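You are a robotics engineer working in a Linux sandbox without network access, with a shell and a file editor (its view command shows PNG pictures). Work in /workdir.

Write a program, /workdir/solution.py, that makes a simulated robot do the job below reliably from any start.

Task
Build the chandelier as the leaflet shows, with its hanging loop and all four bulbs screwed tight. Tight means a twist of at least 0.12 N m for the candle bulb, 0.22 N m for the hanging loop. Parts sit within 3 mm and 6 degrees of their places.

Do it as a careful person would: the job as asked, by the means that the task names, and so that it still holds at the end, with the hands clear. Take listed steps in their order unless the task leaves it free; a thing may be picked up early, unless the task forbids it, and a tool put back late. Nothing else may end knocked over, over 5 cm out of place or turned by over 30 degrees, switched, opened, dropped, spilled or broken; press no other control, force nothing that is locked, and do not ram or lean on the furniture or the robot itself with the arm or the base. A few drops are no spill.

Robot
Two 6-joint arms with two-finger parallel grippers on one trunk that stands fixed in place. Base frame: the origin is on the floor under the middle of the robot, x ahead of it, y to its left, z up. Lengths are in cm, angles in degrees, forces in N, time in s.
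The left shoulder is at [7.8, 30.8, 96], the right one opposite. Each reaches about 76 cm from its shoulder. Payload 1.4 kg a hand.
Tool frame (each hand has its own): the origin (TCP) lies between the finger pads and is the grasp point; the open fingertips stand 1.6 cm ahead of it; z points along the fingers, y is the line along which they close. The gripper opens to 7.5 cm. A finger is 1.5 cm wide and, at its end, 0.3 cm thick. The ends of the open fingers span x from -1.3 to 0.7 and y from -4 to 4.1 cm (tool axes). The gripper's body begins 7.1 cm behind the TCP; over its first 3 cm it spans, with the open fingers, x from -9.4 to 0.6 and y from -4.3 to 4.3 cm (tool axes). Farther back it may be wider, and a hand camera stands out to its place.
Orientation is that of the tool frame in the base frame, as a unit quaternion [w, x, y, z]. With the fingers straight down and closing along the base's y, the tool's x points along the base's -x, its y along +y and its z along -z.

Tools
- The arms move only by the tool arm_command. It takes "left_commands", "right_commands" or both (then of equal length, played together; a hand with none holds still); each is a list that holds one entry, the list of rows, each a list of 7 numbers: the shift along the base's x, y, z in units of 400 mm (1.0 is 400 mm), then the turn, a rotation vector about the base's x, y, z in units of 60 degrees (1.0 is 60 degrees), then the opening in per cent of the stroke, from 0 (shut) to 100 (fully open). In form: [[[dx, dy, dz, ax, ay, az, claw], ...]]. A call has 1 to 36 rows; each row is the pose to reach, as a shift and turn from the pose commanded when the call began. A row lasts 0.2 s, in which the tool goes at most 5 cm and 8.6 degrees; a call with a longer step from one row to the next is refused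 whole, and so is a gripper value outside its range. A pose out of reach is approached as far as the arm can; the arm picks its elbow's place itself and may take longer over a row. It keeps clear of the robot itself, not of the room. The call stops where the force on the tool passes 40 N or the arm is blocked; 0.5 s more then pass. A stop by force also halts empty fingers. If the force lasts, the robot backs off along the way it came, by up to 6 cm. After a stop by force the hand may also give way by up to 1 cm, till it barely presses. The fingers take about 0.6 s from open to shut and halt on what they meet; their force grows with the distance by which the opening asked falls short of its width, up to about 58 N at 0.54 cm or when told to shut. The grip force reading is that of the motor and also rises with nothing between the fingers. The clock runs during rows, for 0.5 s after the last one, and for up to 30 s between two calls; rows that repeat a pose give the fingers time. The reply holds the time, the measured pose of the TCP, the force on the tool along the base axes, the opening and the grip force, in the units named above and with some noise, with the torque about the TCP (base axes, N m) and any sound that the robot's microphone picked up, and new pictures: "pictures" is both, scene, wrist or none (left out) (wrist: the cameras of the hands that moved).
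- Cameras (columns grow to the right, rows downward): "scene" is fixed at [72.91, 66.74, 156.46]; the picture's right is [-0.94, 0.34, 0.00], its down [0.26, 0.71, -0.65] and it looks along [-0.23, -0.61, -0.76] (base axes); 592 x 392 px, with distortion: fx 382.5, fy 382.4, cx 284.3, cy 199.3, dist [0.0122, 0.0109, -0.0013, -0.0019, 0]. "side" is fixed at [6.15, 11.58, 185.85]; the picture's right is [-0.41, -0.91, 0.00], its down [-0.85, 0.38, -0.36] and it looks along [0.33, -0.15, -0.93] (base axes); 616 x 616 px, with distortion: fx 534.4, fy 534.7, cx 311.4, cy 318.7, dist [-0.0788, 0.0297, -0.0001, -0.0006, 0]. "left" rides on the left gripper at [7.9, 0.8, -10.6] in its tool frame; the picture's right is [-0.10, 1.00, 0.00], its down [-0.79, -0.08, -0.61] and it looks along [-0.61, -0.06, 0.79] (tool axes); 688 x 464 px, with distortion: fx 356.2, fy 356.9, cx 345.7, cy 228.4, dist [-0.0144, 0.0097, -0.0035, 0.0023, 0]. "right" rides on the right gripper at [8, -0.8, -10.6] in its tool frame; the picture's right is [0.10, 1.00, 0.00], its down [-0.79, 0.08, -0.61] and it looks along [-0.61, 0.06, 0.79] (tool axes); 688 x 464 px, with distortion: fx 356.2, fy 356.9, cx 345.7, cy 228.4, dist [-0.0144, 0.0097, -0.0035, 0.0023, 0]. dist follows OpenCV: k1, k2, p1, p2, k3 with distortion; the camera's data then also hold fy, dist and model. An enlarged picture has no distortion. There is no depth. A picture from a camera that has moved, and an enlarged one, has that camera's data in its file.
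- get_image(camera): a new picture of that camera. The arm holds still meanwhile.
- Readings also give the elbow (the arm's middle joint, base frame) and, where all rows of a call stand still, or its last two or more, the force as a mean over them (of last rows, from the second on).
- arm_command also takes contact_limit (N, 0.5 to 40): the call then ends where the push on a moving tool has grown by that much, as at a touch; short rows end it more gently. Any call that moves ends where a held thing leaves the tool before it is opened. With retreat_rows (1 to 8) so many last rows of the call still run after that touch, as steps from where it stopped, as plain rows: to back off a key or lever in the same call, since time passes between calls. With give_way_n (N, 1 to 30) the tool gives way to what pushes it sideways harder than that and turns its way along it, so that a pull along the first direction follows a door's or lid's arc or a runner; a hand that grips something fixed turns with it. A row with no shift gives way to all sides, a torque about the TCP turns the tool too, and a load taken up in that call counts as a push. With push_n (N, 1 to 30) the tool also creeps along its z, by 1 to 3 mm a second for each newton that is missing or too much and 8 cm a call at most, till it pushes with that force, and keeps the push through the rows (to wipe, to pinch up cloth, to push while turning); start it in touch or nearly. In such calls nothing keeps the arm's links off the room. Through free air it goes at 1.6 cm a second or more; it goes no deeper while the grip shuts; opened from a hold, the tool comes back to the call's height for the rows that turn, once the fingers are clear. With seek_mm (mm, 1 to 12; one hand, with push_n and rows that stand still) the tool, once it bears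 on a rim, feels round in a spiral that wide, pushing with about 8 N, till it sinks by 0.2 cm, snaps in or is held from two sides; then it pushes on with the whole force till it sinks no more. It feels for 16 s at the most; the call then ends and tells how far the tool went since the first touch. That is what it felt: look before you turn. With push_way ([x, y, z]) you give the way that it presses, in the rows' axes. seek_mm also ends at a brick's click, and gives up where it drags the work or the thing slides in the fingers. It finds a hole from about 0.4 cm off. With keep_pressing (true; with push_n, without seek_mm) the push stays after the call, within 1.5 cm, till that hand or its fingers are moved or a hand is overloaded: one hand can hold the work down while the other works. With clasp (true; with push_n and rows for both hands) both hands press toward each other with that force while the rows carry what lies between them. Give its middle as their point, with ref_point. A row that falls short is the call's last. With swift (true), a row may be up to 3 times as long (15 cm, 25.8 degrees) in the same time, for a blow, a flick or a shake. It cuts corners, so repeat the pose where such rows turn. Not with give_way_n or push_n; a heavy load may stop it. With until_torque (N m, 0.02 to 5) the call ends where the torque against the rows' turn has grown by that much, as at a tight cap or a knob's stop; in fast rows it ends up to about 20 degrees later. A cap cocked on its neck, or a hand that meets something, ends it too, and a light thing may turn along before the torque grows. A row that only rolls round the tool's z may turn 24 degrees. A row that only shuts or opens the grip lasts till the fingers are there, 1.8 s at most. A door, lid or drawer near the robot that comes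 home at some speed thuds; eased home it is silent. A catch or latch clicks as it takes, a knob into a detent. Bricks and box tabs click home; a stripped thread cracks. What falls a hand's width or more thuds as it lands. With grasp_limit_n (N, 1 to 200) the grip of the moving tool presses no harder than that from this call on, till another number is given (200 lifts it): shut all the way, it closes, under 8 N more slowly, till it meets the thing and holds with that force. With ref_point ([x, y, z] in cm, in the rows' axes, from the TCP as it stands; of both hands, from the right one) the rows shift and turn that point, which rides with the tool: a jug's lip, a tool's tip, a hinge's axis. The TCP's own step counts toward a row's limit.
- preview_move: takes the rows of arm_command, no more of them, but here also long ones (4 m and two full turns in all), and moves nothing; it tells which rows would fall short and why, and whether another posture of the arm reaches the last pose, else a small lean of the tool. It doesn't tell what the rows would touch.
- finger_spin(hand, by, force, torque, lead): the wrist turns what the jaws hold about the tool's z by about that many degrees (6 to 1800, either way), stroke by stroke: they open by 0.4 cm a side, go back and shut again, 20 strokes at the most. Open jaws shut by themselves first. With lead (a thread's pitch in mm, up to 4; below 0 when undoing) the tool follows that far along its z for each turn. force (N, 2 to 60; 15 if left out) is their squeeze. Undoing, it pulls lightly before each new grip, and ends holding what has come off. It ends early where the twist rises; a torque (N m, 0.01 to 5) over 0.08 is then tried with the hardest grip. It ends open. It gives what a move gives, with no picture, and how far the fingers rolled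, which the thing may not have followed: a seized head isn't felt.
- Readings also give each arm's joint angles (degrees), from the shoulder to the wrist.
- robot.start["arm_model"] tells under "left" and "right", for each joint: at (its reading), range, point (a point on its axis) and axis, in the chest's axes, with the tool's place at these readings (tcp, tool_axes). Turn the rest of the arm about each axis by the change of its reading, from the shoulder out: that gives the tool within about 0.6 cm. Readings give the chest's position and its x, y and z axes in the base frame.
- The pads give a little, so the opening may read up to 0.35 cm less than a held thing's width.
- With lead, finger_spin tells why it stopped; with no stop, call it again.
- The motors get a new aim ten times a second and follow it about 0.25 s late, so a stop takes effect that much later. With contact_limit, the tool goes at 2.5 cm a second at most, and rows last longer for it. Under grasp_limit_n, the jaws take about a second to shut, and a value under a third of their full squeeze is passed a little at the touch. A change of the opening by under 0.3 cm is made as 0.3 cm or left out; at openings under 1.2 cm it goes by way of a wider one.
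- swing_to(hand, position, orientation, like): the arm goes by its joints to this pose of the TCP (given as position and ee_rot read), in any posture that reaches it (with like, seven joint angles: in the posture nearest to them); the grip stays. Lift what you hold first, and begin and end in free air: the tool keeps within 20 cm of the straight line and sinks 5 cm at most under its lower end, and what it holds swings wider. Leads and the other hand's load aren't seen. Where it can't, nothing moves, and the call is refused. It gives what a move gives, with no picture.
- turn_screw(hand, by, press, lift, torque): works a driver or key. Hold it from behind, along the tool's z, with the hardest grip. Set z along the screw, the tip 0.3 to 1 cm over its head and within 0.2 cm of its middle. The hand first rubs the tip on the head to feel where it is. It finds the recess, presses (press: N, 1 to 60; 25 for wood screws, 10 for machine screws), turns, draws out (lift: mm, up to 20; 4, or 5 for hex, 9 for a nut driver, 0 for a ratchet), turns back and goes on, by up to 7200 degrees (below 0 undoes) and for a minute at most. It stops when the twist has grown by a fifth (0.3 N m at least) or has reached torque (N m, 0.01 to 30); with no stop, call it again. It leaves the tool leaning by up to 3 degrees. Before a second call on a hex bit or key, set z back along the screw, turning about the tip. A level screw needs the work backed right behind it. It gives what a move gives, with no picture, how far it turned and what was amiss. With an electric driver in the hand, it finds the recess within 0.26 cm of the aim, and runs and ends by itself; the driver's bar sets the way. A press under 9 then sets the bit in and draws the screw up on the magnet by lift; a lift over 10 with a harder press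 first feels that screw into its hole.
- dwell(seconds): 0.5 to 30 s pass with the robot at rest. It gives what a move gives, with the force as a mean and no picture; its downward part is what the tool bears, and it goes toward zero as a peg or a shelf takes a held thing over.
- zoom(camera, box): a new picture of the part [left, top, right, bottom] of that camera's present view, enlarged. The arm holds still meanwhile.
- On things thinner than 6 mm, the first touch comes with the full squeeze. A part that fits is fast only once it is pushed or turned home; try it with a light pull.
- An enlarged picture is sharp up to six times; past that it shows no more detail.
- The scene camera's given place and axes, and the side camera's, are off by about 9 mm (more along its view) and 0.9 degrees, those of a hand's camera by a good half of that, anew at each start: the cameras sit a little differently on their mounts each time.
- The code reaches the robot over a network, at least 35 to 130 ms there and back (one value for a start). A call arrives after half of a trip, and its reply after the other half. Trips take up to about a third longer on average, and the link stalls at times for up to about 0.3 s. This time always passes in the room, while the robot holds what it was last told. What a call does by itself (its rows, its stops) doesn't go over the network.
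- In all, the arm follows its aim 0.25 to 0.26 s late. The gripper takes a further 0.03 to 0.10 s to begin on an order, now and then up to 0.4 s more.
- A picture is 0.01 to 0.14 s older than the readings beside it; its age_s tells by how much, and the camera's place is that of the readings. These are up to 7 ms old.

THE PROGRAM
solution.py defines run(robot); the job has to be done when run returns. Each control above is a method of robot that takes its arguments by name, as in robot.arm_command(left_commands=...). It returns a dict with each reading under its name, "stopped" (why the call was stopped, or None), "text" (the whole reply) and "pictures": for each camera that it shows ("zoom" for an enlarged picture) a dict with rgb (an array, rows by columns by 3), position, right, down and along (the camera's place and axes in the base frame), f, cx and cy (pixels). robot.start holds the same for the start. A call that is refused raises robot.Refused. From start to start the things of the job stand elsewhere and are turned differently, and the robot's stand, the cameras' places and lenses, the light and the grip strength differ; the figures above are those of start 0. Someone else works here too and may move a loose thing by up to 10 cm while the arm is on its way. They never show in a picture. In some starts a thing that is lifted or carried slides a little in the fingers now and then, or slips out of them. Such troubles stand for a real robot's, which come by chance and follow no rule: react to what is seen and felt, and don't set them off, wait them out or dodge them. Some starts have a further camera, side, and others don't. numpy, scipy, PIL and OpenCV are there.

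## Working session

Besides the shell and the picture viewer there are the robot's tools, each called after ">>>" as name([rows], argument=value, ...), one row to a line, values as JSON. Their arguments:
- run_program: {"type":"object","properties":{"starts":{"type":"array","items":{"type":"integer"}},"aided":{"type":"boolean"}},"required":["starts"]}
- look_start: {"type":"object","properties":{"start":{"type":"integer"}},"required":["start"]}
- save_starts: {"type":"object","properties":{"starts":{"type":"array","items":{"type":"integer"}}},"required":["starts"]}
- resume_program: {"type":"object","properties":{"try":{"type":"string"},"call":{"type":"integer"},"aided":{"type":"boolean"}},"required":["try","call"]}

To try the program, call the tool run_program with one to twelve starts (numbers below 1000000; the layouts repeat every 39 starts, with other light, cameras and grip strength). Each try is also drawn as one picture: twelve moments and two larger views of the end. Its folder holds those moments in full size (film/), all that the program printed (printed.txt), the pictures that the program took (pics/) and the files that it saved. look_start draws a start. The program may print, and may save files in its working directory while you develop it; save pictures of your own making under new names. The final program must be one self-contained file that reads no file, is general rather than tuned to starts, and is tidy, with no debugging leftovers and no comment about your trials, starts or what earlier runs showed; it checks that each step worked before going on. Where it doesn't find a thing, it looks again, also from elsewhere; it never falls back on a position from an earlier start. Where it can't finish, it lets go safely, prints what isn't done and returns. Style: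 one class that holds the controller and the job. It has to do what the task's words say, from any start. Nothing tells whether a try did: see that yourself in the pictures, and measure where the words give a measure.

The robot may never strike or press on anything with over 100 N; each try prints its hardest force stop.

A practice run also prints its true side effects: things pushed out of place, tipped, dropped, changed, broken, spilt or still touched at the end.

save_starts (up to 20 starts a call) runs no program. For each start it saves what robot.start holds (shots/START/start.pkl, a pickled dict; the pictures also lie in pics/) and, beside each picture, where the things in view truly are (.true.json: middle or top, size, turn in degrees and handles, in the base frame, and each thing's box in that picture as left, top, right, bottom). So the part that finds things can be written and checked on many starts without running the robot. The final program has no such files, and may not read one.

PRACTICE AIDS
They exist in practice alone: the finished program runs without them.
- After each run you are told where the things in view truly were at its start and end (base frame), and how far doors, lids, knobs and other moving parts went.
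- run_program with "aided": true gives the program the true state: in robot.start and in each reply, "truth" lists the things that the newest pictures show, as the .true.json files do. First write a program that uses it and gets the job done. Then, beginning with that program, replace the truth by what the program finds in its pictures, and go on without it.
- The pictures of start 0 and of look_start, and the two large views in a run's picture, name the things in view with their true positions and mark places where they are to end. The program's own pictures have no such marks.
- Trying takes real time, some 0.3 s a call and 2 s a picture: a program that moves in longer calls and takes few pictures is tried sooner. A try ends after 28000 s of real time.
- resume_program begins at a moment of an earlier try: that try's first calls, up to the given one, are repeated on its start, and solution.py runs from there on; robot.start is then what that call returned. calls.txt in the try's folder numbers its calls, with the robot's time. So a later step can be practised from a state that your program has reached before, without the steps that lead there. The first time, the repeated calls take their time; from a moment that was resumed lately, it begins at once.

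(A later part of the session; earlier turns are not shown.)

```bash
cd /workdir; cat src/g_room.py src/h_control.py src/i_look.py
```

```text
# ---------------------------------------------------------------- room to move

# Balls (x, y, z, radius) that fill the links. A finger's are in rows: z, radius, first x, last x, count.
FINGER_ROWS = ((1.3, 0.2, -0.45, 0.45, 2), (0.6, 0.27, -1.15, 0.45, 3), (-0.3, 0.35, -1.85, 0.35, 3),
               (-1.4, 0.45, -2.8, 0.25, 3), (-2.8, 0.75, -3.8, 0.0, 3), (-4.5, 1.1, -5.6, -0.4, 3), (-5.8, 1.35, -8.2, -0.7, 4))
BODY_BALLS = ([(x, y, -8.3, 1.5) for x in (-8, -5.7, -3.2, -0.9) for y in (-3, -1, 1, 3)]
              + [(-4.45, 0, -11.5, 3.1), (-4.45, 0, -15.5, 3.1), (-8.3, 0, -10.2, 1.6), (8.3, 0, -12, 2.5)]
              + [(x, 0, -12.5, 0.9) for x in (1, 3, 5)])
LINK_BALLS = (np.array([(0, 0, UPPER_ARM, 5.0)]), np.array([(x, 0, 6, 4.8) for x in (0, 6, 12, 18)], float),
              np.array([(0, 0, 0, 4.6), (3, 0, -WRIST, 3.9), (7, 0, -WRIST, 3.9)]))
PARK = np.array([-45.0, -35.0, 115.0, 75.0, 90.0, 0.0])
YAWS, TILTS = np.arange(-180, 180, 15.0), np.arange(-82.5, 83, 7.5)


def hand_balls(opening):
    fingers = [(x, side * (opening / 2 + radius), z, radius) for z, radius, first, last, count in FINGER_ROWS
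               for x in np.linspace(first, last, count) for side in (1, -1)]
    balls = np.array(fingers + BODY_BALLS)
    balls[:, 3] += 0.04 * np.maximum(-balls[:, 2], 0)
    return balls


def arm_balls(hand, joints, errors, tool_balls):
    """Centres and radii of the balls of an arm for each row of joint readings."""
    frames = foot_error(hand, errors) @ np.array(links(hand, joints + joint_errors(hand, joints, errors, 0.0)))
    balls = (*LINK_BALLS, tool_balls)
    centres = [some[:, :3] @ frame[:, :3, :3].transpose(0, 2, 1) + frame[:, None, :3, 3] for frame, some in zip(frames, balls)]
    return np.concatenate(centres, 1), np.vstack(balls)[:, 3]


def clearances(centres, radii, obstacles):
    """For each row of balls, the room between them and each obstacle."""
    result = np.full((len(centres), len(obstacles)), FIELD_REACH)
    points = centres.reshape(-1, 3)
    squares, sizes = (points ** 2).sum(1), np.tile(radii, len(centres))
    for k, item in enumerate(obstacles):
        middle = middle_of(item)
        near = np.flatnonzero(squares - 2 * points @ middle + middle @ middle < (item.shape.radius + sizes + 4) ** 2)
        if len(near):
            room = np.full(len(points), FIELD_REACH)
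            room[near] = distance_to(item.shape, carry(inverse(item.frame), points[near])) - sizes[near]
            result[:, k] = room.reshape(len(centres), -1).min(1)
    return result


def trunk_for(hand):
    """The robot as this hand has to avoid it: its plate, mast and the arms' feet, and the other arm at rest."""
    centres, radii = arm_balls(OTHER[hand], PARK[None], ERROR_MEAN, hand_balls(STROKE))
    blocks = [((-30, -44, 60), (15.5, 44, 90)), ((-8, -6, 90), (6, 6, 190)),
              ((centres[0] - radii[:, None]).min(0), (centres[0] + radii[:, None]).max(0))]
    blocks += [(foot(side) - (5.5, 5.5, 6), foot(side) + (5.5, 5.5, 5)) for side in SIDE]
    shape = union(*[hull(list(itertools.product(*zip(*block)))) for block in blocks])
    return Record(shape=shape, frame=np.eye(4))


def grasps_of(sort):
    """The ways to hold a kind, by grip, tilt and yaw: the tool's pose in the thing's frame, and what each costs."""
    if sort.grasps is None:
        axes = aim(YAWS[None, :], TILTS[:, None])
        tools = np.array([poses(np.array(point) - ahead * axes[..., 2], axes) for point, ahead, _ in sort.grips])
        balls = hand_balls(sort.grips[0][2])
        centres = balls[:, :3] @ np.swapaxes(tools[..., :3, :3], -1, -2) + tools[..., None, :3, 3]
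        room = (distance_to(sort.shape, centres.reshape(-1, 3)).reshape(centres.shape[:-1]) - balls[:, 3]).min(-1)
        costs = np.where(room > -0.3, (TILTS[:, None] / 45) ** 2, np.inf) + 0.2 * np.arange(len(tools))[:, None, None]
        sort.grasps = Record(tools=tools, costs=costs, width=sort.grips[0][2])
    return sort.grasps


def hover_over(item):
    """How far the hand rises from a thing till its fingers are clear of it."""
    top = carry(item.frame, item.shape.skin)[:, 2].max()
    return float(np.clip(top - carry(item.frame, item.kind.grips[0][0])[2] + 2.8, 4.5, 7.5))


def joint_steps(hand, start, end, stride):
    """Joint angles from start to end, so close that the tool goes a stride (cm) or twice as many degrees at most."""
    tools = links(hand, np.linspace(start, end, 9))[3]
    shift = np.linalg.norm(np.diff(tools[:, :3, 3], axis=0), axis=1).max()
    cosine = ((tools[1:, :3, :3] * tools[:-1, :3, :3]).sum((1, 2)).min() - 1) / 2
    count = 8 * max(shift, np.degrees(np.arccos(min(cosine, 1))) / 2) / stride
    return np.linspace(start, end, int(count) + 2)[1:]


def find_way(hand, start, goal, free, random):
    """Joint angles to pass between two postures, such that free() holds all along; None if there is no way."""
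    def passable(one, other):
        return free(joint_steps(hand, one, other, 0.9)).all()

    if passable(start, goal):
        return [goal]
    for count in (150, 500):
        share = np.clip(random.uniform(-0.5, 1.5, (count, 1)), 0, 1)
        stray = random.normal((0, -0.9, -0.7, 0.5, 0, 0), (0.8, 1, 1, 1, 0.5, 0.6), (count, 6))
        nodes = start + share * (goal - start) + stray * random.uniform(2, 8 + count / 25, (count, 1))
        nodes = nodes[joint_room(nodes) > 2]
        nodes = np.vstack([start, goal, nodes[free(nodes)]])
        weights = np.linalg.norm((nodes[:, None] - nodes[None]) * (1, 1, 0.9, 0.5, 0.4, 0.3), axis=2) + 6
        weights += weights ** 2 / 400
        proven = set()
        for _ in range(count):
            distance, before = dijkstra(weights, indices=1, return_predecessors=True)
            if np.isinf(distance[0]):
                break
            way = [0]
            while way[-1] != 1:
                way.append(before[way[-1]])
            legs = sorted(set(zip(way, way[1:])) - proven, key=min)
            blocked = next((leg for leg in legs if not passable(*nodes[list(leg)]) or proven.add(leg)), None)
            if blocked is None:
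                return list(nodes[way[1:]])
            weights[blocked] = weights[blocked[::-1]] = np.inf
    return None
# ---------------------------------------------------------------- the job

SURVEY = np.array([(9, 13, 99, 52, 51, 105), (-8, 26, 89, 74, 36, 70), (-23, 29, 73, 77, 51, 99), (-21, 29, 65, 71, 78, 109),
                   (21, 41, 40, 77, 101, 107), (26, 34, 63, 52, 92, -80), (32, -2, 122, 53, 141, -85),
                   (74, 0, 116, 79, 129, -74), (8, -24, 131, 58, 130, -103), (-21, 12, 85, 67, 112, -50)], float)
MARGIN, HOVER = 2.4, 2.0
NO_FORCE = np.zeros(3)


class Setback(Exception):
    """A step has not worked and has to be planned anew."""


class Builder:
    """Controls the two arms and builds the chandelier with them."""

    def __init__(self, robot):
        self.robot, self.state = robot, dict(robot.start)
        self.random = np.random.default_rng(0)
        self.arms = {hand: Record(errors=ERROR_MEAN.copy(), aimed=self.read(hand), sides=np.zeros(6), play=0.0,
                                  opening=self.state[hand + "_opening"], item=None, held=None, parked=False,
                                  trunk=trunk_for(hand), lens=view_of(robot.start["pictures"][hand]))
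                     for hand in SIDE}
        self.table = Record(near=0.0, right=-56.0, left=56.0, top=TABLE + 20)
        self.things, self.hub, self.steps = [], None, leaflet_steps()

    # ------------------------------------------------------------ moving

    def call(self, control, **arguments):
        reply = getattr(self.robot, control)(**arguments)
        self.state.update({name: value for name, value in reply.items() if name != "pictures"})
        return reply

    def read(self, hand):
        w, x, y, z = self.state[hand + "_ee_rot"]
        return pose(self.state[hand + "_position"], Rotation.from_quat([x, y, z, w]).as_matrix())

    def joints(self, hand):
        return joints_for(hand, self.read(hand))

    def tool(self, hand):
        return true_tool(hand, self.joints(hand), self.arms[hand].errors, self.arms[hand].play)

    def send(self, hand, tools, **options):
        """Command a list of poses, one a row. Returns why the arm was stopped, if it was."""
        arm = self.arms[hand]
        arm.parked = False
        for first in range(0, len(tools), 36):
            part = tools[first:first + 36]
            rows = [[*(gap(tool, arm.aimed) / ([40] * 3 + [60] * 3)).tolist(), 100 * float(arm.opening) / STROKE] for tool in part]
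            stopped = self.call("arm_command", **{hand + "_commands": [rows]}, **options)["stopped"]
            arm.aimed = self.read(hand) if stopped or "seek_mm" in options else part[-1]
            if arm.item:
                arm.item.frame = self.tool(hand) @ arm.held
            if stopped:
                return stopped
        return None

    def follow(self, hand, path, force=None, stride=4.7, hold=0, **options):
        """Take the joints along a path. With a force (N) the TCP is in touch and exerts it; else it is in free air."""
        arm, path = self.arms[hand], np.array(path)
        start = last = self.joints(hand)
        sides = []
        for joints in path:
            moving = np.abs(joints - last) > 0.04
            arm.sides, last = np.where(moving, np.sign(joints - last), arm.sides), np.where(moving, joints, last)
            sides.append(arm.sides)
        commands = joint_commands(hand, path, np.array(sides), NO_FORCE if force is None else force)
        tools = [arm.aimed]
        for tool in links(hand, commands)[3]:
            step = gap(tool, tools[-1])
            count = int(max(length(step[:3]) / stride, length(step[3:]) / 8.3)) + 1
            tools += [nudge(tools[-1], step * (k + 1) / count) for k in range(count)]
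        stopped = self.send(hand, tools[1:] + tools[-1:] * hold, **options)
        slews = np.r_[start[0], path[:-2, 0] if not stopped else (), self.joints(hand)[0]]
        for change in np.diff(slews):
            arm.play = float(np.clip(arm.play + change / arm.errors[14], -1, 1))
        if stopped and "until_torque" not in options:
            raise Setback(f"the {hand} arm was stopped: {stopped}")
        if force is None:
            miss = gap(self.read(hand), links(hand, path[-1])[3])
            arm.aimed = nudge(arm.aimed, miss * (0.9 if length(miss[:3]) > 0.8 else 0.3))
        return stopped

    def readings(self, hand, tools):
        """Joint readings for true tool poses that are passed in this order."""
        arm = self.arms[hand]
        change = readings_for(hand, tools[-1], arm.errors, arm.play)[0] - self.joints(hand)[0]
        return readings_for(hand, tools, arm.errors, np.sign(change) if abs(change) > 0.1 else arm.play)

    def glide(self, hand, goal, pace=1.5, **how):
        """Move the tool straight to a pose, by the pace (cm) a row."""
        start = self.tool(hand)
        step = gap(goal, start)
        count = int(max(length(step[:3]) / pace, length(step[3:]) / 6)) + 1
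        path = self.readings(hand, np.array([nudge(start, step * (k + 1) / count) for k in range(count)]))
        if joint_room(path).min() < min(-1.5, joint_room(self.joints(hand)) - 0.5):
            raise Setback(f"the {hand} arm cannot reach its aim")
        return self.follow(hand, path, **how)

    def rise(self, hand, height):
        """Lift the tool straight by the height, or as far as the arm reaches."""
        tools = np.array([raised(self.tool(hand), lift) for lift in np.linspace(height, 0, 12)[:-1]])
        reachable = joint_room(readings_for(hand, tools, self.arms[hand].errors)) > 0
        if reachable.any():
            self.glide(hand, tools[reachable.argmax()])

    def grip(self, hand, opening, squeeze=200):
        self.arms[hand].opening = min(opening, STROKE)
        self.send(hand, [self.arms[hand].aimed], grasp_limit_n=squeeze)
        return self.state[hand + "_opening"]

    def travel(self, hand, goal, opening=None):
        """Take an arm round everything to a pose or posture, with the other arm at rest."""
        arm = self.arms[hand]
        if goal is not PARK:
            self.park(OTHER[hand])
        start = self.joints(hand)
        goal = goal if np.ndim(goal) == 1 else self.readings(hand, goal[None])[0]
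        now = self.state[hand + "_opening"]
        opening = arm.opening if opening is None else min(opening, STROKE)
        balls = [hand_balls(now)] + ([hand_balls(opening)[:-len(BODY_BALLS)]] if abs(opening - now) > 0.5 and not arm.item else [])
        if arm.item:
            skin = carry(arm.held, arm.item.shape.skin)
            balls[1:] = [np.c_[skin, np.full(len(skin), 0.2)]]
        obstacles = [item for item in self.things if item is not arm.item]
        ends = np.array([start, goal])
        at_ends = np.array([self.rooms(hand, ends[:1], np.vstack(balls), obstacles)[0],
                            self.rooms(hand, ends[1:], np.vstack(balls), obstacles)[0]])
        places = links(hand, ends)[3][:, :3, 3]

        def free(joints):
            tcp = links(hand, joints)[3][:, :3, 3]
            away = np.linalg.norm(tcp[:, None] - places, axis=2)[..., None]
            needed = np.minimum(np.minimum(at_ends, 0.7 * at_ends) - 0.1 + 0.15 * away, MARGIN).min(1)
            over_table = tcp[:, 0] > min(self.table.near + 5, places[:, 0].min() - 0.5) if arm.item else True
            return (self.rooms(hand, joints, np.vstack(balls), obstacles) > needed).all(1) & over_table

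        way = find_way(hand, start, goal, free, self.random)
        if way is None:
            raise Setback(f"there is no free way for the {hand} arm")
        path = np.vstack([joint_steps(hand, one, other, 1.0) for one, other in zip([start] + way, way)])
        chosen = [0]
        while chosen[-1] < len(path) - 1:
            chosen.append(min(chosen[-1] + int(np.clip(min(chosen[-1] + 2, len(path) - chosen[-1]) / 2, 1, 4)), len(path) - 1))
        arm.opening = opening
        self.follow(hand, path[chosen])

    def park(self, hand):
        if not self.arms[hand].parked:
            self.travel(hand, PARK)
            self.arms[hand].parked = True
    # ------------------------------------------------------------ looking

    def look(self, hand, at=None, half=5.0):
        """A view by a hand's camera: the whole picture, or an enlarged one that spans half (cm) round a point."""
        arm = self.arms[hand]
        if at is None:
            picture = self.call("get_image", camera=hand)["pictures"][hand]
        else:
            lens = arm.lens
            lens.frame = camera_pose(hand, self.joints(hand), arm.errors, arm.play)
            pixel, depth = project(lens, at)
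            span = lens.size * min(half * lens.f / depth / lens.size[1], 0.5)
            pixel = np.clip(pixel, span, lens.size - span)
            picture = self.call("zoom", camera=hand, box=[round(v) for v in np.r_[pixel - span, pixel + span]])["pictures"]["zoom"]
        view = view_of(picture)
        view.hand, view.play, view.opening = hand, arm.play, self.state[hand + "_opening"]
        view.joints, view.mount = joints_for(hand, view.frame @ inverse(MOUNT[hand])), nudge(MOUNT[hand], arm.errors[15:])
        view.frame = camera_pose(hand, view.joints, arm.errors, arm.play)
        block_view(view, self.things)
        return view

    def look_at(self, point, distance=30.0, hands=SIDE):
        """Take a camera to some place from which it sees a point from about this distance, and look."""
        choices = []
        for hand in hands:
            axes = aim(self.random.uniform(-180, 180, 300), self.random.uniform(-25, 55, 300))
            rays = axes @ unit([-0.31, 0, 0.95]) * distance * self.random.uniform(0.8, 1.3, (300, 1))
            tools = poses(point - rays - axes @ MOUNT[hand][:3, 3], axes)
            costs = self.stand_costs(hand, tools, [0], self.arms[hand].opening, self.things, 2.0)
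            costs += 6 * np.abs(unit(rays)[:, 2] + 0.88) + self.random.uniform(0, 1, 300) + self.arms[hand].parked
            choices.append((costs.min(), hand, tools[costs.argmin()]))
        cost, hand, tool = min(choices, key=lambda choice: choice[0])
        if np.isinf(cost):
            return None
        self.travel(hand, tool)
        return self.look(hand)

    def missing(self, sorts=AT_START):
        """The kinds of which not all are known."""
        return [sort for sort in sorts if sum(item.kind is sort for item in self.things) < sort.count]

    def search(self, views, sorts, least, centres=None, fallen=False):
        """Add the missing things of these kinds that the views show."""
        wanted = [(sort, rest) for sort in self.missing(sorts) for rest in sort.rests + sort.fallen * fallen]
        if centres is None:
            centres = list(itertools.product(np.arange(22, 80, TILE), np.arange(-64, 70, TILE)))
        for item in discover(views, self.things, wanted, centres, least) if wanted else ():
            if self.missing([item.kind]):
                self.things.append(item)

    def comb(self, sorts, near, fallen=False):
        """Look all over the table, beginning near a point, till no thing of these kinds is missing."""
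        xs = np.arange(self.table.near + 9, 75, 18)
        spots = [np.array([x, y, TABLE]) for x in xs for y in np.linspace(self.table.right + 10, self.table.left - 10, 6)]
        views = []
        for spot in [np.r_[near[:2], TABLE]] * 2 + sorted(spots, key=lambda spot: length(spot - near)):
            view = self.look_at(spot) if self.missing(sorts) else None
            if view:
                views = views[-1:] + [view]
                self.search([view], sorts, 0.48, fallen=fallen)
                self.search(views, sorts, 0.4, [spot], fallen)
        return not self.missing(sorts)

    def survey(self):
        """Look over the table with both hands: this finds the things and tells the errors of the arms."""
        views, errors = [], {hand: arm.errors for hand, arm in self.arms.items()}
        covariance = {hand: np.diag(ERROR_SPREAD ** 2) for hand in SIDE}
        for hand, posture in itertools.product(SIDE, SURVEY):
            self.travel(hand, posture, 0.0)
            view = self.look(hand)
            slopes = camera_slopes(view, errors[hand])[1]
            register(view, self.things, slopes @ covariance[hand] @ slopes.T + np.diag((3 * SLACK) ** 2))
            views.append(view)
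            for stage in range(2):
                trace(view, self.things, 7)
                covariance = adjust(views, self.things, errors)
                rate(views, self.things)
                self.things = [item for item in self.things if item.rating > 0.33]
                if not stage:
                    self.search([view], AT_START, 0.48)
            view.maps.clear()
            self.arms[hand].errors = errors[hand]
        for play in (5, 0):
            for view in views:
                trace(view, self.things, play)
            adjust(views, self.things, errors)
            for item in self.things if play else ():
                polish(views_of(views, item), item)
        for hand in SIDE:
            self.arms[hand].errors = errors[hand]
        rate(views, self.things)
        self.things = [item for item in self.things if item.rating > 0.33]
        self.search(views, AT_START, 0.36)
        self.things += find_leaflet(views, self.things)
        for view in views:
            block_view(view, self.things)
        self.table = table_bounds(views)
        self.comb(AT_START, np.array([40.0, 0.0, TABLE]))
        for full in [item for item in self.things if item.kind is FULL_RACK]:
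            rack = thing(RACK, full.frame)
            self.things = [item for item in self.things if item is not full] + [rack]
            self.things += [thing(ARM, rack.frame @ place, rack) for place in RACK_PLACES]
        self.hub = next((item for item in self.things if item.kind is HUB), None)

    def forget(self, item):
        self.things = [other for other in self.things if other is not item]

    def sight_loose(self, hand, item):
        """Look at a loose thing from where the hand is and bring its place up to date. Returns whether it is there."""
        view, before = self.look(hand), item.frame
        polish([view], item, (1.0, 1.0, 0.1, 0.3, 0.3, 10.0), play=1.0)
        if item.rating > 0.4 and item.sightings > 0.25:
            return True
        item.frame = before
        self.forget(item)
        centres = [middle_of(item)[:2] + TILE * np.array(tile) for tile in itertools.product((-0.5, 0.5), repeat=2)]
        self.search([view], [item.kind], 0.42, centres, True)
        self.comb([item.kind], middle_of(item), True)
        return False

    def sight_held(self, hand, view):
        """Measure in a view how the hand holds its thing."""
        arm = self.arms[hand]
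        grip = np.array(arm.item.kind.grips[0][0], float)
        pivot = carry(arm.held, grip)
        inner = Record(**{**vars(view), "frame": view.mount})
        block_view(inner, [])
        starts = [pose(pivot, turn(Y * angle)) @ pose(-pivot) @ arm.held for angle in (0, -7, 7)]
        held, rating, _ = best_fit([inner], arm.item.shape, starts, (0.3, 0.1, 0.3, 1.5, 6.0, 2.0), pivot=grip, play=0.6)
        if rating < 0.3:
            raise Setback(f"the {arm.item.kind.name} does not sit in the hand as it should")
        arm.held = held
        arm.item.frame = view.frame @ inverse(view.mount) @ held

    def group(self, base=None):
        """A base with all that sits on it; for the hub, the whole chandelier."""
        base = base or self.hub
        return [base] + [item for item in self.things if item.seat and (base is self.hub or self.base_of(item.seat) is base)]

    def base_of(self, place):
        return place.base.part if place.base else self.hub

    def sight_base(self, view, base, point, play=0.8):
        """Measure in a view where the hub or an arm stands, most closely near a point. Returns its pose, or None."""
        group, back = self.group(base), inverse(base.frame)
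        whole = union(*[moved(item.shape, back @ item.frame) for item in group])
        block_view(view, [item for item in self.things if not any(item is member for member in group)])
        pivot = carry(back, point)
        frame, rating, share = best_fit([view], whole, [base.frame], (0.6, 0.6, 0.15, 0.3, 0.3, 2.0), COARSE[2:] + FINE[3:],
                                        pivot=pivot, play=play)
        if rating > 0.3 and share > 0.03:
            level = pose(np.r_[carry(frame, pivot)[:2], point[2]], turn(Z * heading(frame[:3, 0]))) @ pose(-pivot)
            for item in group:
                item.frame = level @ back @ item.frame
        block_view(view, self.things)
        if rating > 0.3 and share > 0.03:
            return fit([view], base.shape, frame, (0.06, 0.06, 0.04, 0.05, 0.05, 0.3), FINE[3:], base, pivot)
        return None

    def find_chandelier(self):
        """Look for the chandelier where it has got to."""
        for _ in range(4):
            view = self.look_at(self.hub.frame[:3, 3] + 4 * Z, 34)
            if view:
                group, back = self.group(), inverse(self.hub.frame)
                whole = union(*[moved(item.shape, back @ item.frame) for item in group])
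                block_view(view, [item for item in self.things if not any(item is member for member in group)])
                starts = [spun(self.hub.frame, self.hub.frame[:3, 3], angle) for angle in np.arange(-45, 45, 5)]
                frame, rating, _ = best_fit([view], whole, starts, ON_TABLE, COARSE, pivot=np.zeros(3), play=5.0)
                if rating > 0.35:
                    for item in group:
                        item.frame = frame @ back @ item.frame
                    return
        raise Setback("the chandelier is not where it stood")
```

```bash
cd /workdir; cat src/j_plan.py src/k_skills.py
```

```text
    # ------------------------------------------------------------ planning

    def rooms(self, hand, joints, tool_balls, obstacles):
        """For each posture, the room that the arm has to the table's top, to its ends and to each obstacle."""
        arm, table = self.arms[hand], self.table
        centres, radii = arm_balls(hand, joints, arm.errors, tool_balls)
        ends = np.minimum(centres[..., 1] - table.right, table.left - centres[..., 1]) + 1.5
        return np.c_[(centres[..., 2] - table.top - radii).min(1), (ends - radii).min(1),
                     clearances(centres, radii, [arm.trunk, *obstacles])]

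    def stand_costs(self, hand, tools, lifts, opening, obstacles, least=0.3, costs=0.0):
        """What it costs the hand to be at each pose, at each of the lifts above it: infinite where it cannot."""
        costs = np.broadcast_to(costs, tools.shape[:-2]).astype(float).ravel()
        flat, balls = tools.reshape(-1, 4, 4), hand_balls(min(opening, STROKE))
        postures = np.zeros((len(lifts), len(flat), 6))
        for lift, joints in zip(lifts, postures):
            some = np.isfinite(costs)
            joints[some] = readings_for(hand, raised(flat[some], lift), self.arms[hand].errors)
            room = joint_room(joints[some])
            costs[some] += np.where(room > 2, 3 * np.exp(-np.abs(room) / 7) / len(lifts), np.inf)
        for joints in postures:
            some = np.isfinite(costs)
            if some.any():
                rooms = self.rooms(hand, joints[some], balls, obstacles) - least
                rooms[:, 0] += 0.2
                crowding = np.exp(-np.abs(rooms) / 0.6) @ np.r_[1.0, np.full(rooms.shape[1] - 1, 3.0)]
                costs[some] += np.where(rooms.min(1) > 0, crowding, np.inf)
        return costs.reshape(tools.shape[:-2])

    def pick_costs(self, hand, item, frames, obstacles):
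        """For a thing at each of these poses: the cost of each grasp, and the opening that it takes."""
        grasps = grasps_of(item.kind)
        tools = frames[..., None, None, None, :, :] @ grasps.tools
        steep = np.where(tools[..., 2, 2] < -0.5, grasps.costs, np.inf)
        lifts = (0, hover_over(item))
        wide = self.stand_costs(hand, tools, lifts, grasps.width + 2.4, obstacles, costs=steep)
        narrow = self.stand_costs(hand, tools, lifts, grasps.width + 1.1, obstacles, costs=np.where(wide > 2.5, steep, np.inf)) + 1
        return np.minimum(wide, narrow), grasps.width + np.where(narrow < wide, 1.1, 2.4)

    def seat_costs(self, hand, place, frame, obstacles):
        """For a seat at this pose and each grasp: the cost, the drop, and the yaw by which the part is turned there."""
        grasps = grasps_of(place.kind)
        tools, opening = frame @ grasps.tools, grasps.width + 1.2
        above = self.stand_costs(hand, tools, [place.mouth + HOVER], opening, obstacles,
                                 costs=np.where(np.isfinite(grasps.costs).any(-1, keepdims=True), 0, np.inf))
        costs = np.array([self.stand_costs(hand, tools, [drop], opening, obstacles, costs=above) + 0.25 * drop
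                          for drop in place.drops])
        costs, drops = costs.min(0), np.array(place.drops)[costs.argmin(0)]
        if place.kind is ARM:
            return costs, drops, np.zeros(costs.shape)
        best = np.broadcast_to(costs.argmin(-1)[..., None], costs.shape)
        return np.take_along_axis(costs, best, -1), np.take_along_axis(drops, best, -1), YAWS[best] - YAWS

    def others(self, item):
        return [other for other in self.things if other is not item]

    def seat_pose(self, place, site=None):
        """Where a seat is, or would be with the hub at a site."""
        if site is None:
            return self.base_of(place).frame @ place.frame
        return (site @ place.base.frame if place.base else site) @ place.frame

    def built(self, site, sort=None):
        """The chandelier at a site as it stands when the turn of this kind has come."""
        steps = itertools.takewhile(lambda step: step[0].kind is not sort, self.steps)
        return [thing(HUB, site)] + [thing(place.kind, self.seat_pose(place, site)) for step in steps for place in step]

    def choose(self, places):
        """The best way to bring a loose part to one of these empty seats, such that the others stay possible."""
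        sort = places[0].kind
        loose = [item for item in self.things if item.kind is sort and not item.seat]
        plans = [[Record(cost=np.inf, item=item, seat=place) for place in places] for item in loose]
        for hand in SIDE:
            picks = [self.pick_costs(hand, item, item.frame, self.others(item)) for item in loose]
            fixed = [item for item in self.things if item.kind is not sort or item.seat]
            for column, place in enumerate(places if any(np.isfinite(pick[0]).any() for pick in picks) else ()):
                costs, drops, yaws = self.seat_costs(hand, place, self.seat_pose(place), fixed)
                for row, (pick, openings) in enumerate(picks):
                    total = pick + costs + 0.3 * self.arms[hand].parked
                    best, plan = np.unravel_index(total.argmin(), total.shape), plans[row][column]
                    if total[best] < plan.cost:
                        vars(plan).update(cost=total[best], hand=hand, grasp=grasps_of(sort).tools[best],
                                          opening=openings[best], drop=drops[best], yaw=yaws[best])
        pairs = zip(*linear_sum_assignment([[min(plan.cost, 40) for plan in row] for row in plans]))
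        return min((plans[row][column] for row, column in pairs), key=lambda plan: plan.cost)

    def choose_spot(self, item, places, site, reserved=()):
        """The best way to set a part down elsewhere, from where it can be brought to one of the seats."""
        sort, grasps = item.kind, grasps_of(item.kind)
        later = [other for other in self.others(item) if other is not self.hub and not other.seat] + self.built(site, sort)
        around = later + self.group()
        fixed = [other for other in later if other.kind is not sort]
        picks = {hand: self.pick_costs(hand, item, item.frame, self.others(item)) for hand in SIDE}
        usable = {hand: np.min([self.seat_costs(hand, place, self.seat_pose(place, site), fixed)[0] for place in places], 0)
                  for hand in SIDE}
        hands = [hand for hand in SIDE if np.isfinite(picks[hand][0]).any()]
        rest = min(sort.rests + sort.fallen, key=lambda rest: abs(rest[2, 2] - item.frame[2, 2]))
        turns = about(2, [0.0] if is_round(sort, rest) else YAWS)
        grid = np.mgrid[self.table.near + 7:62:2.0, self.table.right + 9:self.table.left - 9:2.0].reshape(2, -1).T
        grid = np.c_[grid, np.full(len(grid), TABLE)]
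        size = np.linalg.norm(carry(rest, sort.shape.skin)[:, :2], axis=1).max()
        room = clearances(grid[:, None] + 2 * Z, np.array([size]), [*around, *reserved, *self.built(site)]).min(1)
        reach = {hand: np.linalg.norm(grid - foot(hand) * (1, 1, 0) - TABLE * Z, axis=1) for hand in SIDE}
        worth = np.where(room > 1.2, 4 * np.exp(-np.abs(room) / 2), np.inf) + np.linalg.norm(grid - middle_of(item), axis=1) / 40
        for some in (hands, [hand for hand in SIDE if np.isfinite(usable[hand]).any()]):
            worth += np.min([((reach[hand] - 38) / 14) ** 4 for hand in some] or [np.inf], 0)
        best = Record(cost=np.inf)
        for count in range(24):
            spot = worth.argmin()
            if np.isinf(worth[spot]) or best.cost < 6 + count / 2 and count > 3:
                break
            frames = poses(grid[spot], turns) @ rest
            there = {hand: self.pick_costs(hand, item, frames, around)[0] for hand in SIDE}
            onward = np.min([(there[hand] + usable[hand]).reshape(len(frames), -1).min(1) for hand in SIDE], 0)
            for hand in hands:
                put = there[hand] if sort.period else there[hand].min(-1, keepdims=True)
                total = picks[hand][0] + put + np.minimum(onward, 30)[:, None, None, None] + worth[spot]
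                index = np.unravel_index(total.argmin(), total.shape)
                if total[index] < best.cost:
                    spin = 0 if sort.period else YAWS[there[hand][index[:3]].argmin()] - YAWS[index[3]]
                    best = Record(cost=total[index], item=item, hand=hand, grasp=grasps.tools[index[1:]],
                                  opening=picks[hand][1][index[1:]], goal=frames[index[0]] @ pose(axes=turn(Z * spin)))
            worth[np.linalg.norm(grid - grid[spot], axis=1) < 5] = np.inf
        return best

    def choose_strokes(self, sort, frame, obstacles):
        """The hand and tilt that turn a standing part about its axis best, and the yaws that the strokes may take."""
        (point, ahead, width), best = sort.grips[0], Record(cost=np.inf)
        yaws, opening = np.arange(0, 360, 5.0), 2 * np.abs(sort.shape.skin[:, :2]).max() + 1.6
        tilts = np.array([0.0, -8, 8, -16, 16, -25, 25, -35, 35])
        axes = aim(yaws, tilts[:, None])
        tools = poses(carry(frame, point) - ahead * axes[..., 2], axes)
        for hand in SIDE:
            low = self.stand_costs(hand, tools, [0], opening, obstacles, 0.5)
            entries = self.stand_costs(hand, tools, [4.5], opening, obstacles, costs=low)
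            for tilt, costs, entry in zip(tilts, low, entries):
                order = np.roll(np.arange(len(yaws)), -np.isinf(costs).argmax())
                for possible, run in itertools.groupby(order, lambda k: np.isfinite(costs[k])):
                    run = list(run)
                    cost = 100 / len(run) + abs(tilt) / 10 + 0.2 * entry[run].min() + 0.3 * self.arms[hand].parked
                    if possible and len(run) > 8 and cost < best.cost:
                        best = Record(cost=cost, hand=hand, tilt=tilt, opening=opening, low=yaws[run[0]],
                                      high=yaws[run[0]] + 5 * (len(run) - 1), entry=yaws[run[0]] + 5 * entry[run].argmin())
        return best

    def choose_slide(self, site):
        """The best way to slide the hub to a site, and the poses that it passes."""
        hub, best = self.hub, Record(cost=np.inf)
        fixed = [item for item in self.others(hub) if item.kind is ARM or not item.kind.grips]
        step = gap(site, hub.frame)
        for hand in SIDE:
            pick, openings = self.pick_costs(hand, hub, hub.frame, self.others(hub))
            for angle in wrap(step[5], 90) + np.array([-90, 0, 90]):
                frames = np.array([nudge(hub.frame, np.r_[step[:2], 0, 0, 0, angle] * share) for share in np.linspace(0, 1, 5)])
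                total = pick + abs(angle) / 60
                for frame in frames[1:]:
                    total = self.stand_costs(hand, frame @ grasps_of(HUB).tools, (0, 3), 3.4, fixed, 1.0, total)
                index = np.unravel_index(total.argmin(), total.shape)
                if total[index] < best.cost:
                    best = Record(cost=total[index], item=hub, hand=hand, grasp=grasps_of(HUB).tools[index],
                                  opening=openings[index], goal=frames[-1])
        return best

    def choose_site(self):
        """Where to build: clear of what is fixed, within easy reach, and with little to be moved for it."""
        hub, arms = self.hub, self.steps[0]
        x, y, yaw = np.mgrid[self.table.near + 9:52:1.5, -27:27.1:1.5, 0:90:15].reshape(3, -1)
        sites = np.vstack([hub.frame[None], poses(np.c_[x, y, np.full(len(x), TABLE)], about(2, yaw))])
        spokes = np.array([place.frame[:3, 0] for place in arms])
        balls = np.vstack([(0, 0, 2, 5.2), np.c_[8 * spokes + 4 * Z, [1.5] * 4], np.c_[12.6 * spokes + 3 * Z, [2.7] * 4]])
        centres = balls[:, :3] @ sites[:, :3, :3].transpose(0, 2, 1) + sites[:, None, :3, 3]
        way = sites[:, :3, 3] - hub.frame[:3, 3]
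        lane = hub.frame[:3, 3] + 2 * Z + way[:, None] * np.linspace(0.1, 1, 8)[:, None]
        around = self.others(hub)
        movable = np.array([bool(item.kind.grips) and item.kind is not ARM for item in around])
        room, lane_room = clearances(centres, balls[:, 3], around), clearances(lane, np.full(8, 5.2), around)
        lane_room[0] = FIELD_REACH
        tubes = centres[:, 5:, :2]
        reach = np.array([np.linalg.norm(tubes - foot(hand)[:2], axis=2) for hand in SIDE])
        rack = next(item for item in self.things if item.kind is ARM)
        rack_hand = int(rack.frame[1, 3] < 0)
        edge = tubes[..., 0].min(1) - self.table.near
        slack = np.r_[0.0, np.ones(len(x))]
        costs = ((np.maximum(reach.min(0) - 41, 0) / 4) ** 2).sum(1) + ((np.maximum(reach[rack_hand] - 48, 0) / 5) ** 2).sum(1)
        costs += (np.maximum(24 - tubes[..., 0], 0) ** 2).sum(1) / 12 + 3 * np.exp(-np.abs(room[:, ~movable].min(1)) / 1.5)
        costs += (np.minimum(room - 1.5, lane_room - 1.2)[:, movable] < 0).sum(1) + slack * (3 + np.linalg.norm(way, axis=1) / 20)
        costs[(edge < 1.3 + 1.5 * slack) | (room[:, ~movable].min(1) < 0.5 + slack) | (lane_room[:, ~movable].min(1) < 0.3)] = np.inf
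        fixed = [item for item, loose in zip(around, movable) if not loose]
        best = Record(cost=np.inf)
        for _ in range(12):
            index = costs.argmin()
            if costs[index] >= best.cost:
                break
            site, cost = sites[index], costs[index]
            costs[(np.linalg.norm(way - way[index], axis=1) < 2.5) & (np.abs(wrap(np.r_[1e3, yaw] - np.r_[1e3, yaw][index], 90)) < 16) & (slack == slack[index])] = np.inf
            built = self.built(site)
            for place in (place for step in self.steps for place in step if np.isfinite(cost)):
                frame = self.seat_pose(place, site)
                if place.kind is ARM:
                    seats = self.seat_costs(list(SIDE)[rack_hand], place, frame, fixed + built[:1])[0]
                    cost += 0.2 * (seats + grasps_of(ARM).costs).min()
                elif place.twist:
                    standing = [item for item in built + fixed if length(item.frame[:3, 3] - frame[:3, 3]) > 0.1]
                    cost += 0.2 * self.choose_strokes(place.kind, frame, standing).cost
            slide = self.choose_slide(site) if index and np.isfinite(cost) else None
            if cost < best.cost and (not slide or np.isfinite(slide.cost)):
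                best = Record(cost=cost, frame=site, stays=not index, lane=lane[index])
        return best
    # ------------------------------------------------------------ handling

    def close_on(self, plan):
        """Go to a thing, see that it is still there, and close the fingers on it."""
        hand, item, arm = plan.hand, plan.item, self.arms[plan.hand]
        before = item.frame
        self.travel(hand, raised(before @ plan.grasp, hover_over(item)), plan.opening)
        if not self.sight_loose(hand, item):
            raise Setback(f"the {item.kind.name} is not where it was")
        if is_round(item.kind, item.frame):
            item.frame = pose(item.frame[:3, 3], before[:3, :3])
        change = gap(item.frame @ plan.grasp, before @ plan.grasp)
        if length(change[:3]) > 1.2 or length(change[3:]) > 8:
            raise Setback(f"the {item.kind.name} has moved")
        goal = item.frame @ plan.grasp
        self.glide(hand, raised(goal, 1.5))
        self.glide(hand, goal, 0.5)
        if length(gap(self.tool(hand), goal)[:3]) > 0.25:
            self.glide(hand, goal, 0.5)
        held = inverse(self.tool(hand)) @ item.frame
        if abs(self.grip(hand, 0.0, item.kind.squeeze) - grasps_of(item.kind).width + 0.1) > 0.45:
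            self.grip(hand, plan.opening)
            self.rise(hand, hover_over(item))
            raise Setback(f"the fingers have missed the {item.kind.name}")
        arm.item, arm.held = item, pose(-Y * carry(held, item.kind.grips[0][0])[1]) @ held

    def take(self, plan):
        self.close_on(plan)
        height = hover_over(plan.item) + 3.0 * (plan.item.kind is ARM)
        self.rise(plan.hand, height)
        plan.item.holder = None

    def let_go(self, hand):
        """Open the fingers a little and rise clear of the thing."""
        arm = self.arms[hand]
        item, arm.item = arm.item, None
        self.grip(hand, grasps_of(item.kind).width + 1.2)
        self.rise(hand, hover_over(item))

    def set_down(self, plan):
        """Carry the held thing to its goal on the table."""
        hand, item, arm = plan.hand, plan.item, self.arms[plan.hand]
        self.travel(hand, raised(plan.goal @ plan.grasp, 3.0))
        self.sight_held(hand, self.look(hand))
        goal = self.tool_for(hand, plan.goal)
        self.glide(hand, raised(goal, 0.6))
        self.glide(hand, raised(goal, -0.15), 0.25, force=-0.8 * Z)
        item.frame = plan.goal
        self.let_go(hand)
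        item.frame = plan.goal
        self.sight_loose(hand, item)

    def tool_for(self, hand, frame):
        """The tool's pose that puts the held thing at a pose; a round one may be turned about its own axis."""
        arm = self.arms[hand]
        tool = frame @ inverse(arm.held)
        if arm.item.kind is ARM or arm.item.kind.period and not is_upright(frame):
            return tool
        now = self.tool(hand) @ arm.held
        return pose(frame[:3, 3], swing(now[:3, 2], frame[:3, 2]) @ now[:3, :3]) @ inverse(arm.held)

    def slide_hub(self, plan):
        """Slide the hub over the table with the hand taking about half of its weight."""
        hand, arm = plan.hand, self.arms[plan.hand]
        self.close_on(plan)
        goal = plan.goal @ inverse(arm.held)
        self.follow(hand, [self.joints(hand)], 6 * Z, 0.6)
        pull = 6 * Z + 2 * unit(gap(goal, self.tool(hand))[:3] * (1, 1, 0))
        for _ in range(3):
            self.glide(hand, goal, 1.0, force=pull, stride=1.2)
            miss = gap(goal, self.tool(hand))[:3] * (1, 1, 0)
            if length(miss) < 0.7:
                break
            pull = 6 * Z + pull * (1, 1, 0) * 0.6 + np.minimum(1.5 * length(miss), 3) * unit(miss)
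        self.follow(hand, [self.joints(hand)], NO_FORCE, 0.6)
        self.hub.frame = pose(np.r_[self.hub.frame[:2, 3], TABLE], turn(Z * heading(self.hub.frame[:3, 0])))
        frame = self.hub.frame
        arm.item = None
        self.grip(hand, 4.0)
        self.rise(hand, 6.0)
        self.hub.frame = frame
        self.sight_loose(hand, self.hub)

    def aim_at(self, hand, place):
        """Look at the held part and its seat together. Returns the seat's pose as this hand sees it."""
        item, base = self.arms[hand].item, self.base_of(place)
        mouth = self.seat_pose(place)[:3, 3] + (place.mouth + TENON_FOOT * (place.kind is ARM)) * Z
        view = self.look(hand, (mouth + middle_of(item)) / 2, 6.5 if place.kind is ARM else 5.0)
        self.sight_held(hand, view)
        frame = self.sight_base(view, base, mouth)
        if frame is None:
            raise Setback(f"the seat of the {item.kind.name} is not where it was")
        return pose((frame @ place.frame)[:3, 3], turn(Z * heading(frame[:3, 0])) @ place.frame[:3, :3])

    def feel_in(self, hand, mouth, sunk):
        """Set the held part on the mouth of its seat and sweep it lightly through the middle till it sinks in."""
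        arm, push, rims = self.arms[hand], 0.6, []
        self.glide(hand, self.tool_for(hand, raised(mouth, -0.25)), 0.15, force=-1.0 * Z)
        for attempt in range(14):
            here = arm.item.frame[:3, 3] - mouth[:3, 3]
            if here[2] < min(-sunk, np.median(rims or [0]) - 0.25):
                return True
            rims.append(here[2])
            middle = np.r_[self.random.normal(0, 0.02 + 0.012 * attempt, 2), 0]
            way = unit(middle - here * (1, 1, 0))
            goal = pose(middle + 0.1 * way + (here[2] - 0.25) * Z) @ mouth
            self.follow(hand, self.readings(hand, self.tool_for(hand, goal)[None]), push * way - 1.0 * Z, 0.15)
            gone = (arm.item.frame[:3, 3] - goal[:3, 3]) @ way
            push = float(np.clip(push - 2.0 * gone, 0.0, 3.0))
        return False

    def insert(self, plan):
        """Bring the held part to its seat and let it go there."""
        hand, place, arm = plan.hand, plan.seat, self.arms[plan.hand]
        turned = pose(axes=turn(Z * plan.yaw))
        self.travel(hand, raised(self.seat_pose(place) @ turned @ plan.grasp, place.mouth + HOVER))
        for _ in range(4):
            frame = self.aim_at(hand, place)
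            ready = self.tool_for(hand, raised(frame, place.mouth + 0.8))
            change = gap(ready, self.tool(hand))
            self.glide(hand, ready, 0.6)
            if length(change[:2]) > 0.6 or length(change[3:]) > 3:
                frame = self.aim_at(hand, place)
            if self.feel_in(hand, raised(frame, place.mouth), 0.35):
                break
            self.glide(hand, self.tool_for(hand, raised(frame, place.mouth + HOVER)), 0.6)
        else:
            raise Setback(f"the {place.kind.name} does not go onto its seat")
        if not place.twist:
            frame = pose(np.r_[arm.item.frame[:2, 3], frame[2, 3]], frame[:3, :3])
            self.glide(hand, self.tool_for(hand, raised(frame, plan.drop)), 0.6, force=-0.5 * Z)
        self.follow(hand, [self.joints(hand)], -0.5 * Z, 0.3)
        item, spin = arm.item, heading(arm.item.frame[:3, 0])
        self.let_go(hand)
        item.frame = raised(self.seat_pose(place), place.drops[0] * bool(place.twist))
        item.frame = item.frame if place.kind is ARM else pose(item.frame[:3, 3], turn(Z * spin))
        item.seat, place.part = place, item

    def height_of(self, view, item):
        """How far above its seat a view shows a part; None if it does not show it there."""
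        place, base = item.seat, self.base_of(item.seat)
        item.seat = None
        frame = self.sight_base(view, base, middle_of(item))
        item.seat = place
        if frame is None:
            return None
        seated = pose((frame @ place.frame)[:3, 3], item.frame[:3, :3])
        starts = [raised(seated, lift) for lift in np.arange(0, min(place.mouth, 5.0), 0.5)]
        spread = (0.06, 0.06, 0.5, 1.0, 1.0, 2.0 if place.kind is ARM else 15.0)
        found, rating, share = best_fit([view], item.shape, starts, spread, FINE, item, pivot=np.zeros(3))
        if rating < 0.3 or share < 0.15:
            return None
        axes = turn(Z * heading(found[:3, 0]))
        item.frame = pose(self.seat_pose(place)[:3, 3] + found[:3, 3] - seated[:3, 3], axes)
        return found[2, 3] - seated[2, 3]

    def twist(self, hand):
        """The torque (N m) with which the wrist's last joint is held back in a clockwise turn."""
        axes = self.read(hand)[:3, :3]
        force, torque = np.array(self.state[hand + "_force"]), np.array(self.state[hand + "_torque"])
        return float((torque + np.cross(axes @ HAND / 100, force)) @ -axes[:, 2])

    def screw(self, item):
        """Turn a part that stands on its thread, stroke by stroke, till it is tight."""
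        place, (point, ahead, _) = item.seat, item.kind.grips[0]
        plan = self.choose_strokes(item.kind, item.frame, self.others(item))
        if np.isinf(plan.cost):
            raise Setback(f"no hand can turn the {item.kind.name}")
        hand, arm = plan.hand, self.arms[plan.hand]

        def tools(first, last, sink=0.0):
            yaws = np.linspace(first, last, int(abs(last - first) / 6.5) + 2)
            axes = aim(yaws, plan.tilt)
            places = carry(item.frame, point) - ahead * axes[..., 2] - np.linspace(0, sink, len(yaws))[:, None] * Z
            return readings_for(hand, poses(places, axes), arm.errors)

        yaw = plan.entry
        self.travel(hand, raised(true_tool(hand, tools(yaw, yaw)[0], arm.errors), 4.5), plan.opening)
        if self.height_of(self.look(hand), item) is None:
            raise Setback(f"the {item.kind.name} does not stand on its thread")
        self.glide(hand, true_tool(hand, tools(yaw, yaw)[0], arm.errors), 0.8)
        tight, floor = False, self.seat_pose(place)[2, 3]
        for _ in range(int(2200 / (plan.high - plan.low)) + 2):
            start = plan.high
            if item.kind.period:
                askew = wrap(start - heading(item.frame[:3, 0]), 180) % 180
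                start -= askew - 20 if 20 < askew < min(160, plan.high - plan.low - 20) else 0
            end = max(plan.low, start - 190) if item.kind.period else plan.low
            self.follow(hand, tools(yaw, start))
            self.grip(hand, 0.0, 12 + 75 * place.twist)
            sink = min((start - end) / 360 * 0.26, max(item.frame[2, 3] - floor, 0))
            self.follow(hand, tools(start, end, sink), -0.8 * Z, until_torque=0.12 + 1.3 * place.twist)
            twist = self.twist(hand) / np.cos(np.radians(plan.tilt))
            yaw = start - (start - heading(-self.tool(hand)[:3, 0] * (1, 1, 0)) + 20) % 360 + 20
            item.frame = raised(spun(item.frame, item.frame[:3, 3], yaw - start), -sink * (start - yaw) / (start - end))
            self.grip(hand, plan.opening)
            tight = twist > 0.12 + 1.5 * place.twist
            if tight:
                break
        self.follow(hand, tools(yaw, plan.entry))
        self.rise(hand, 5.5)
        return hand, tight
```

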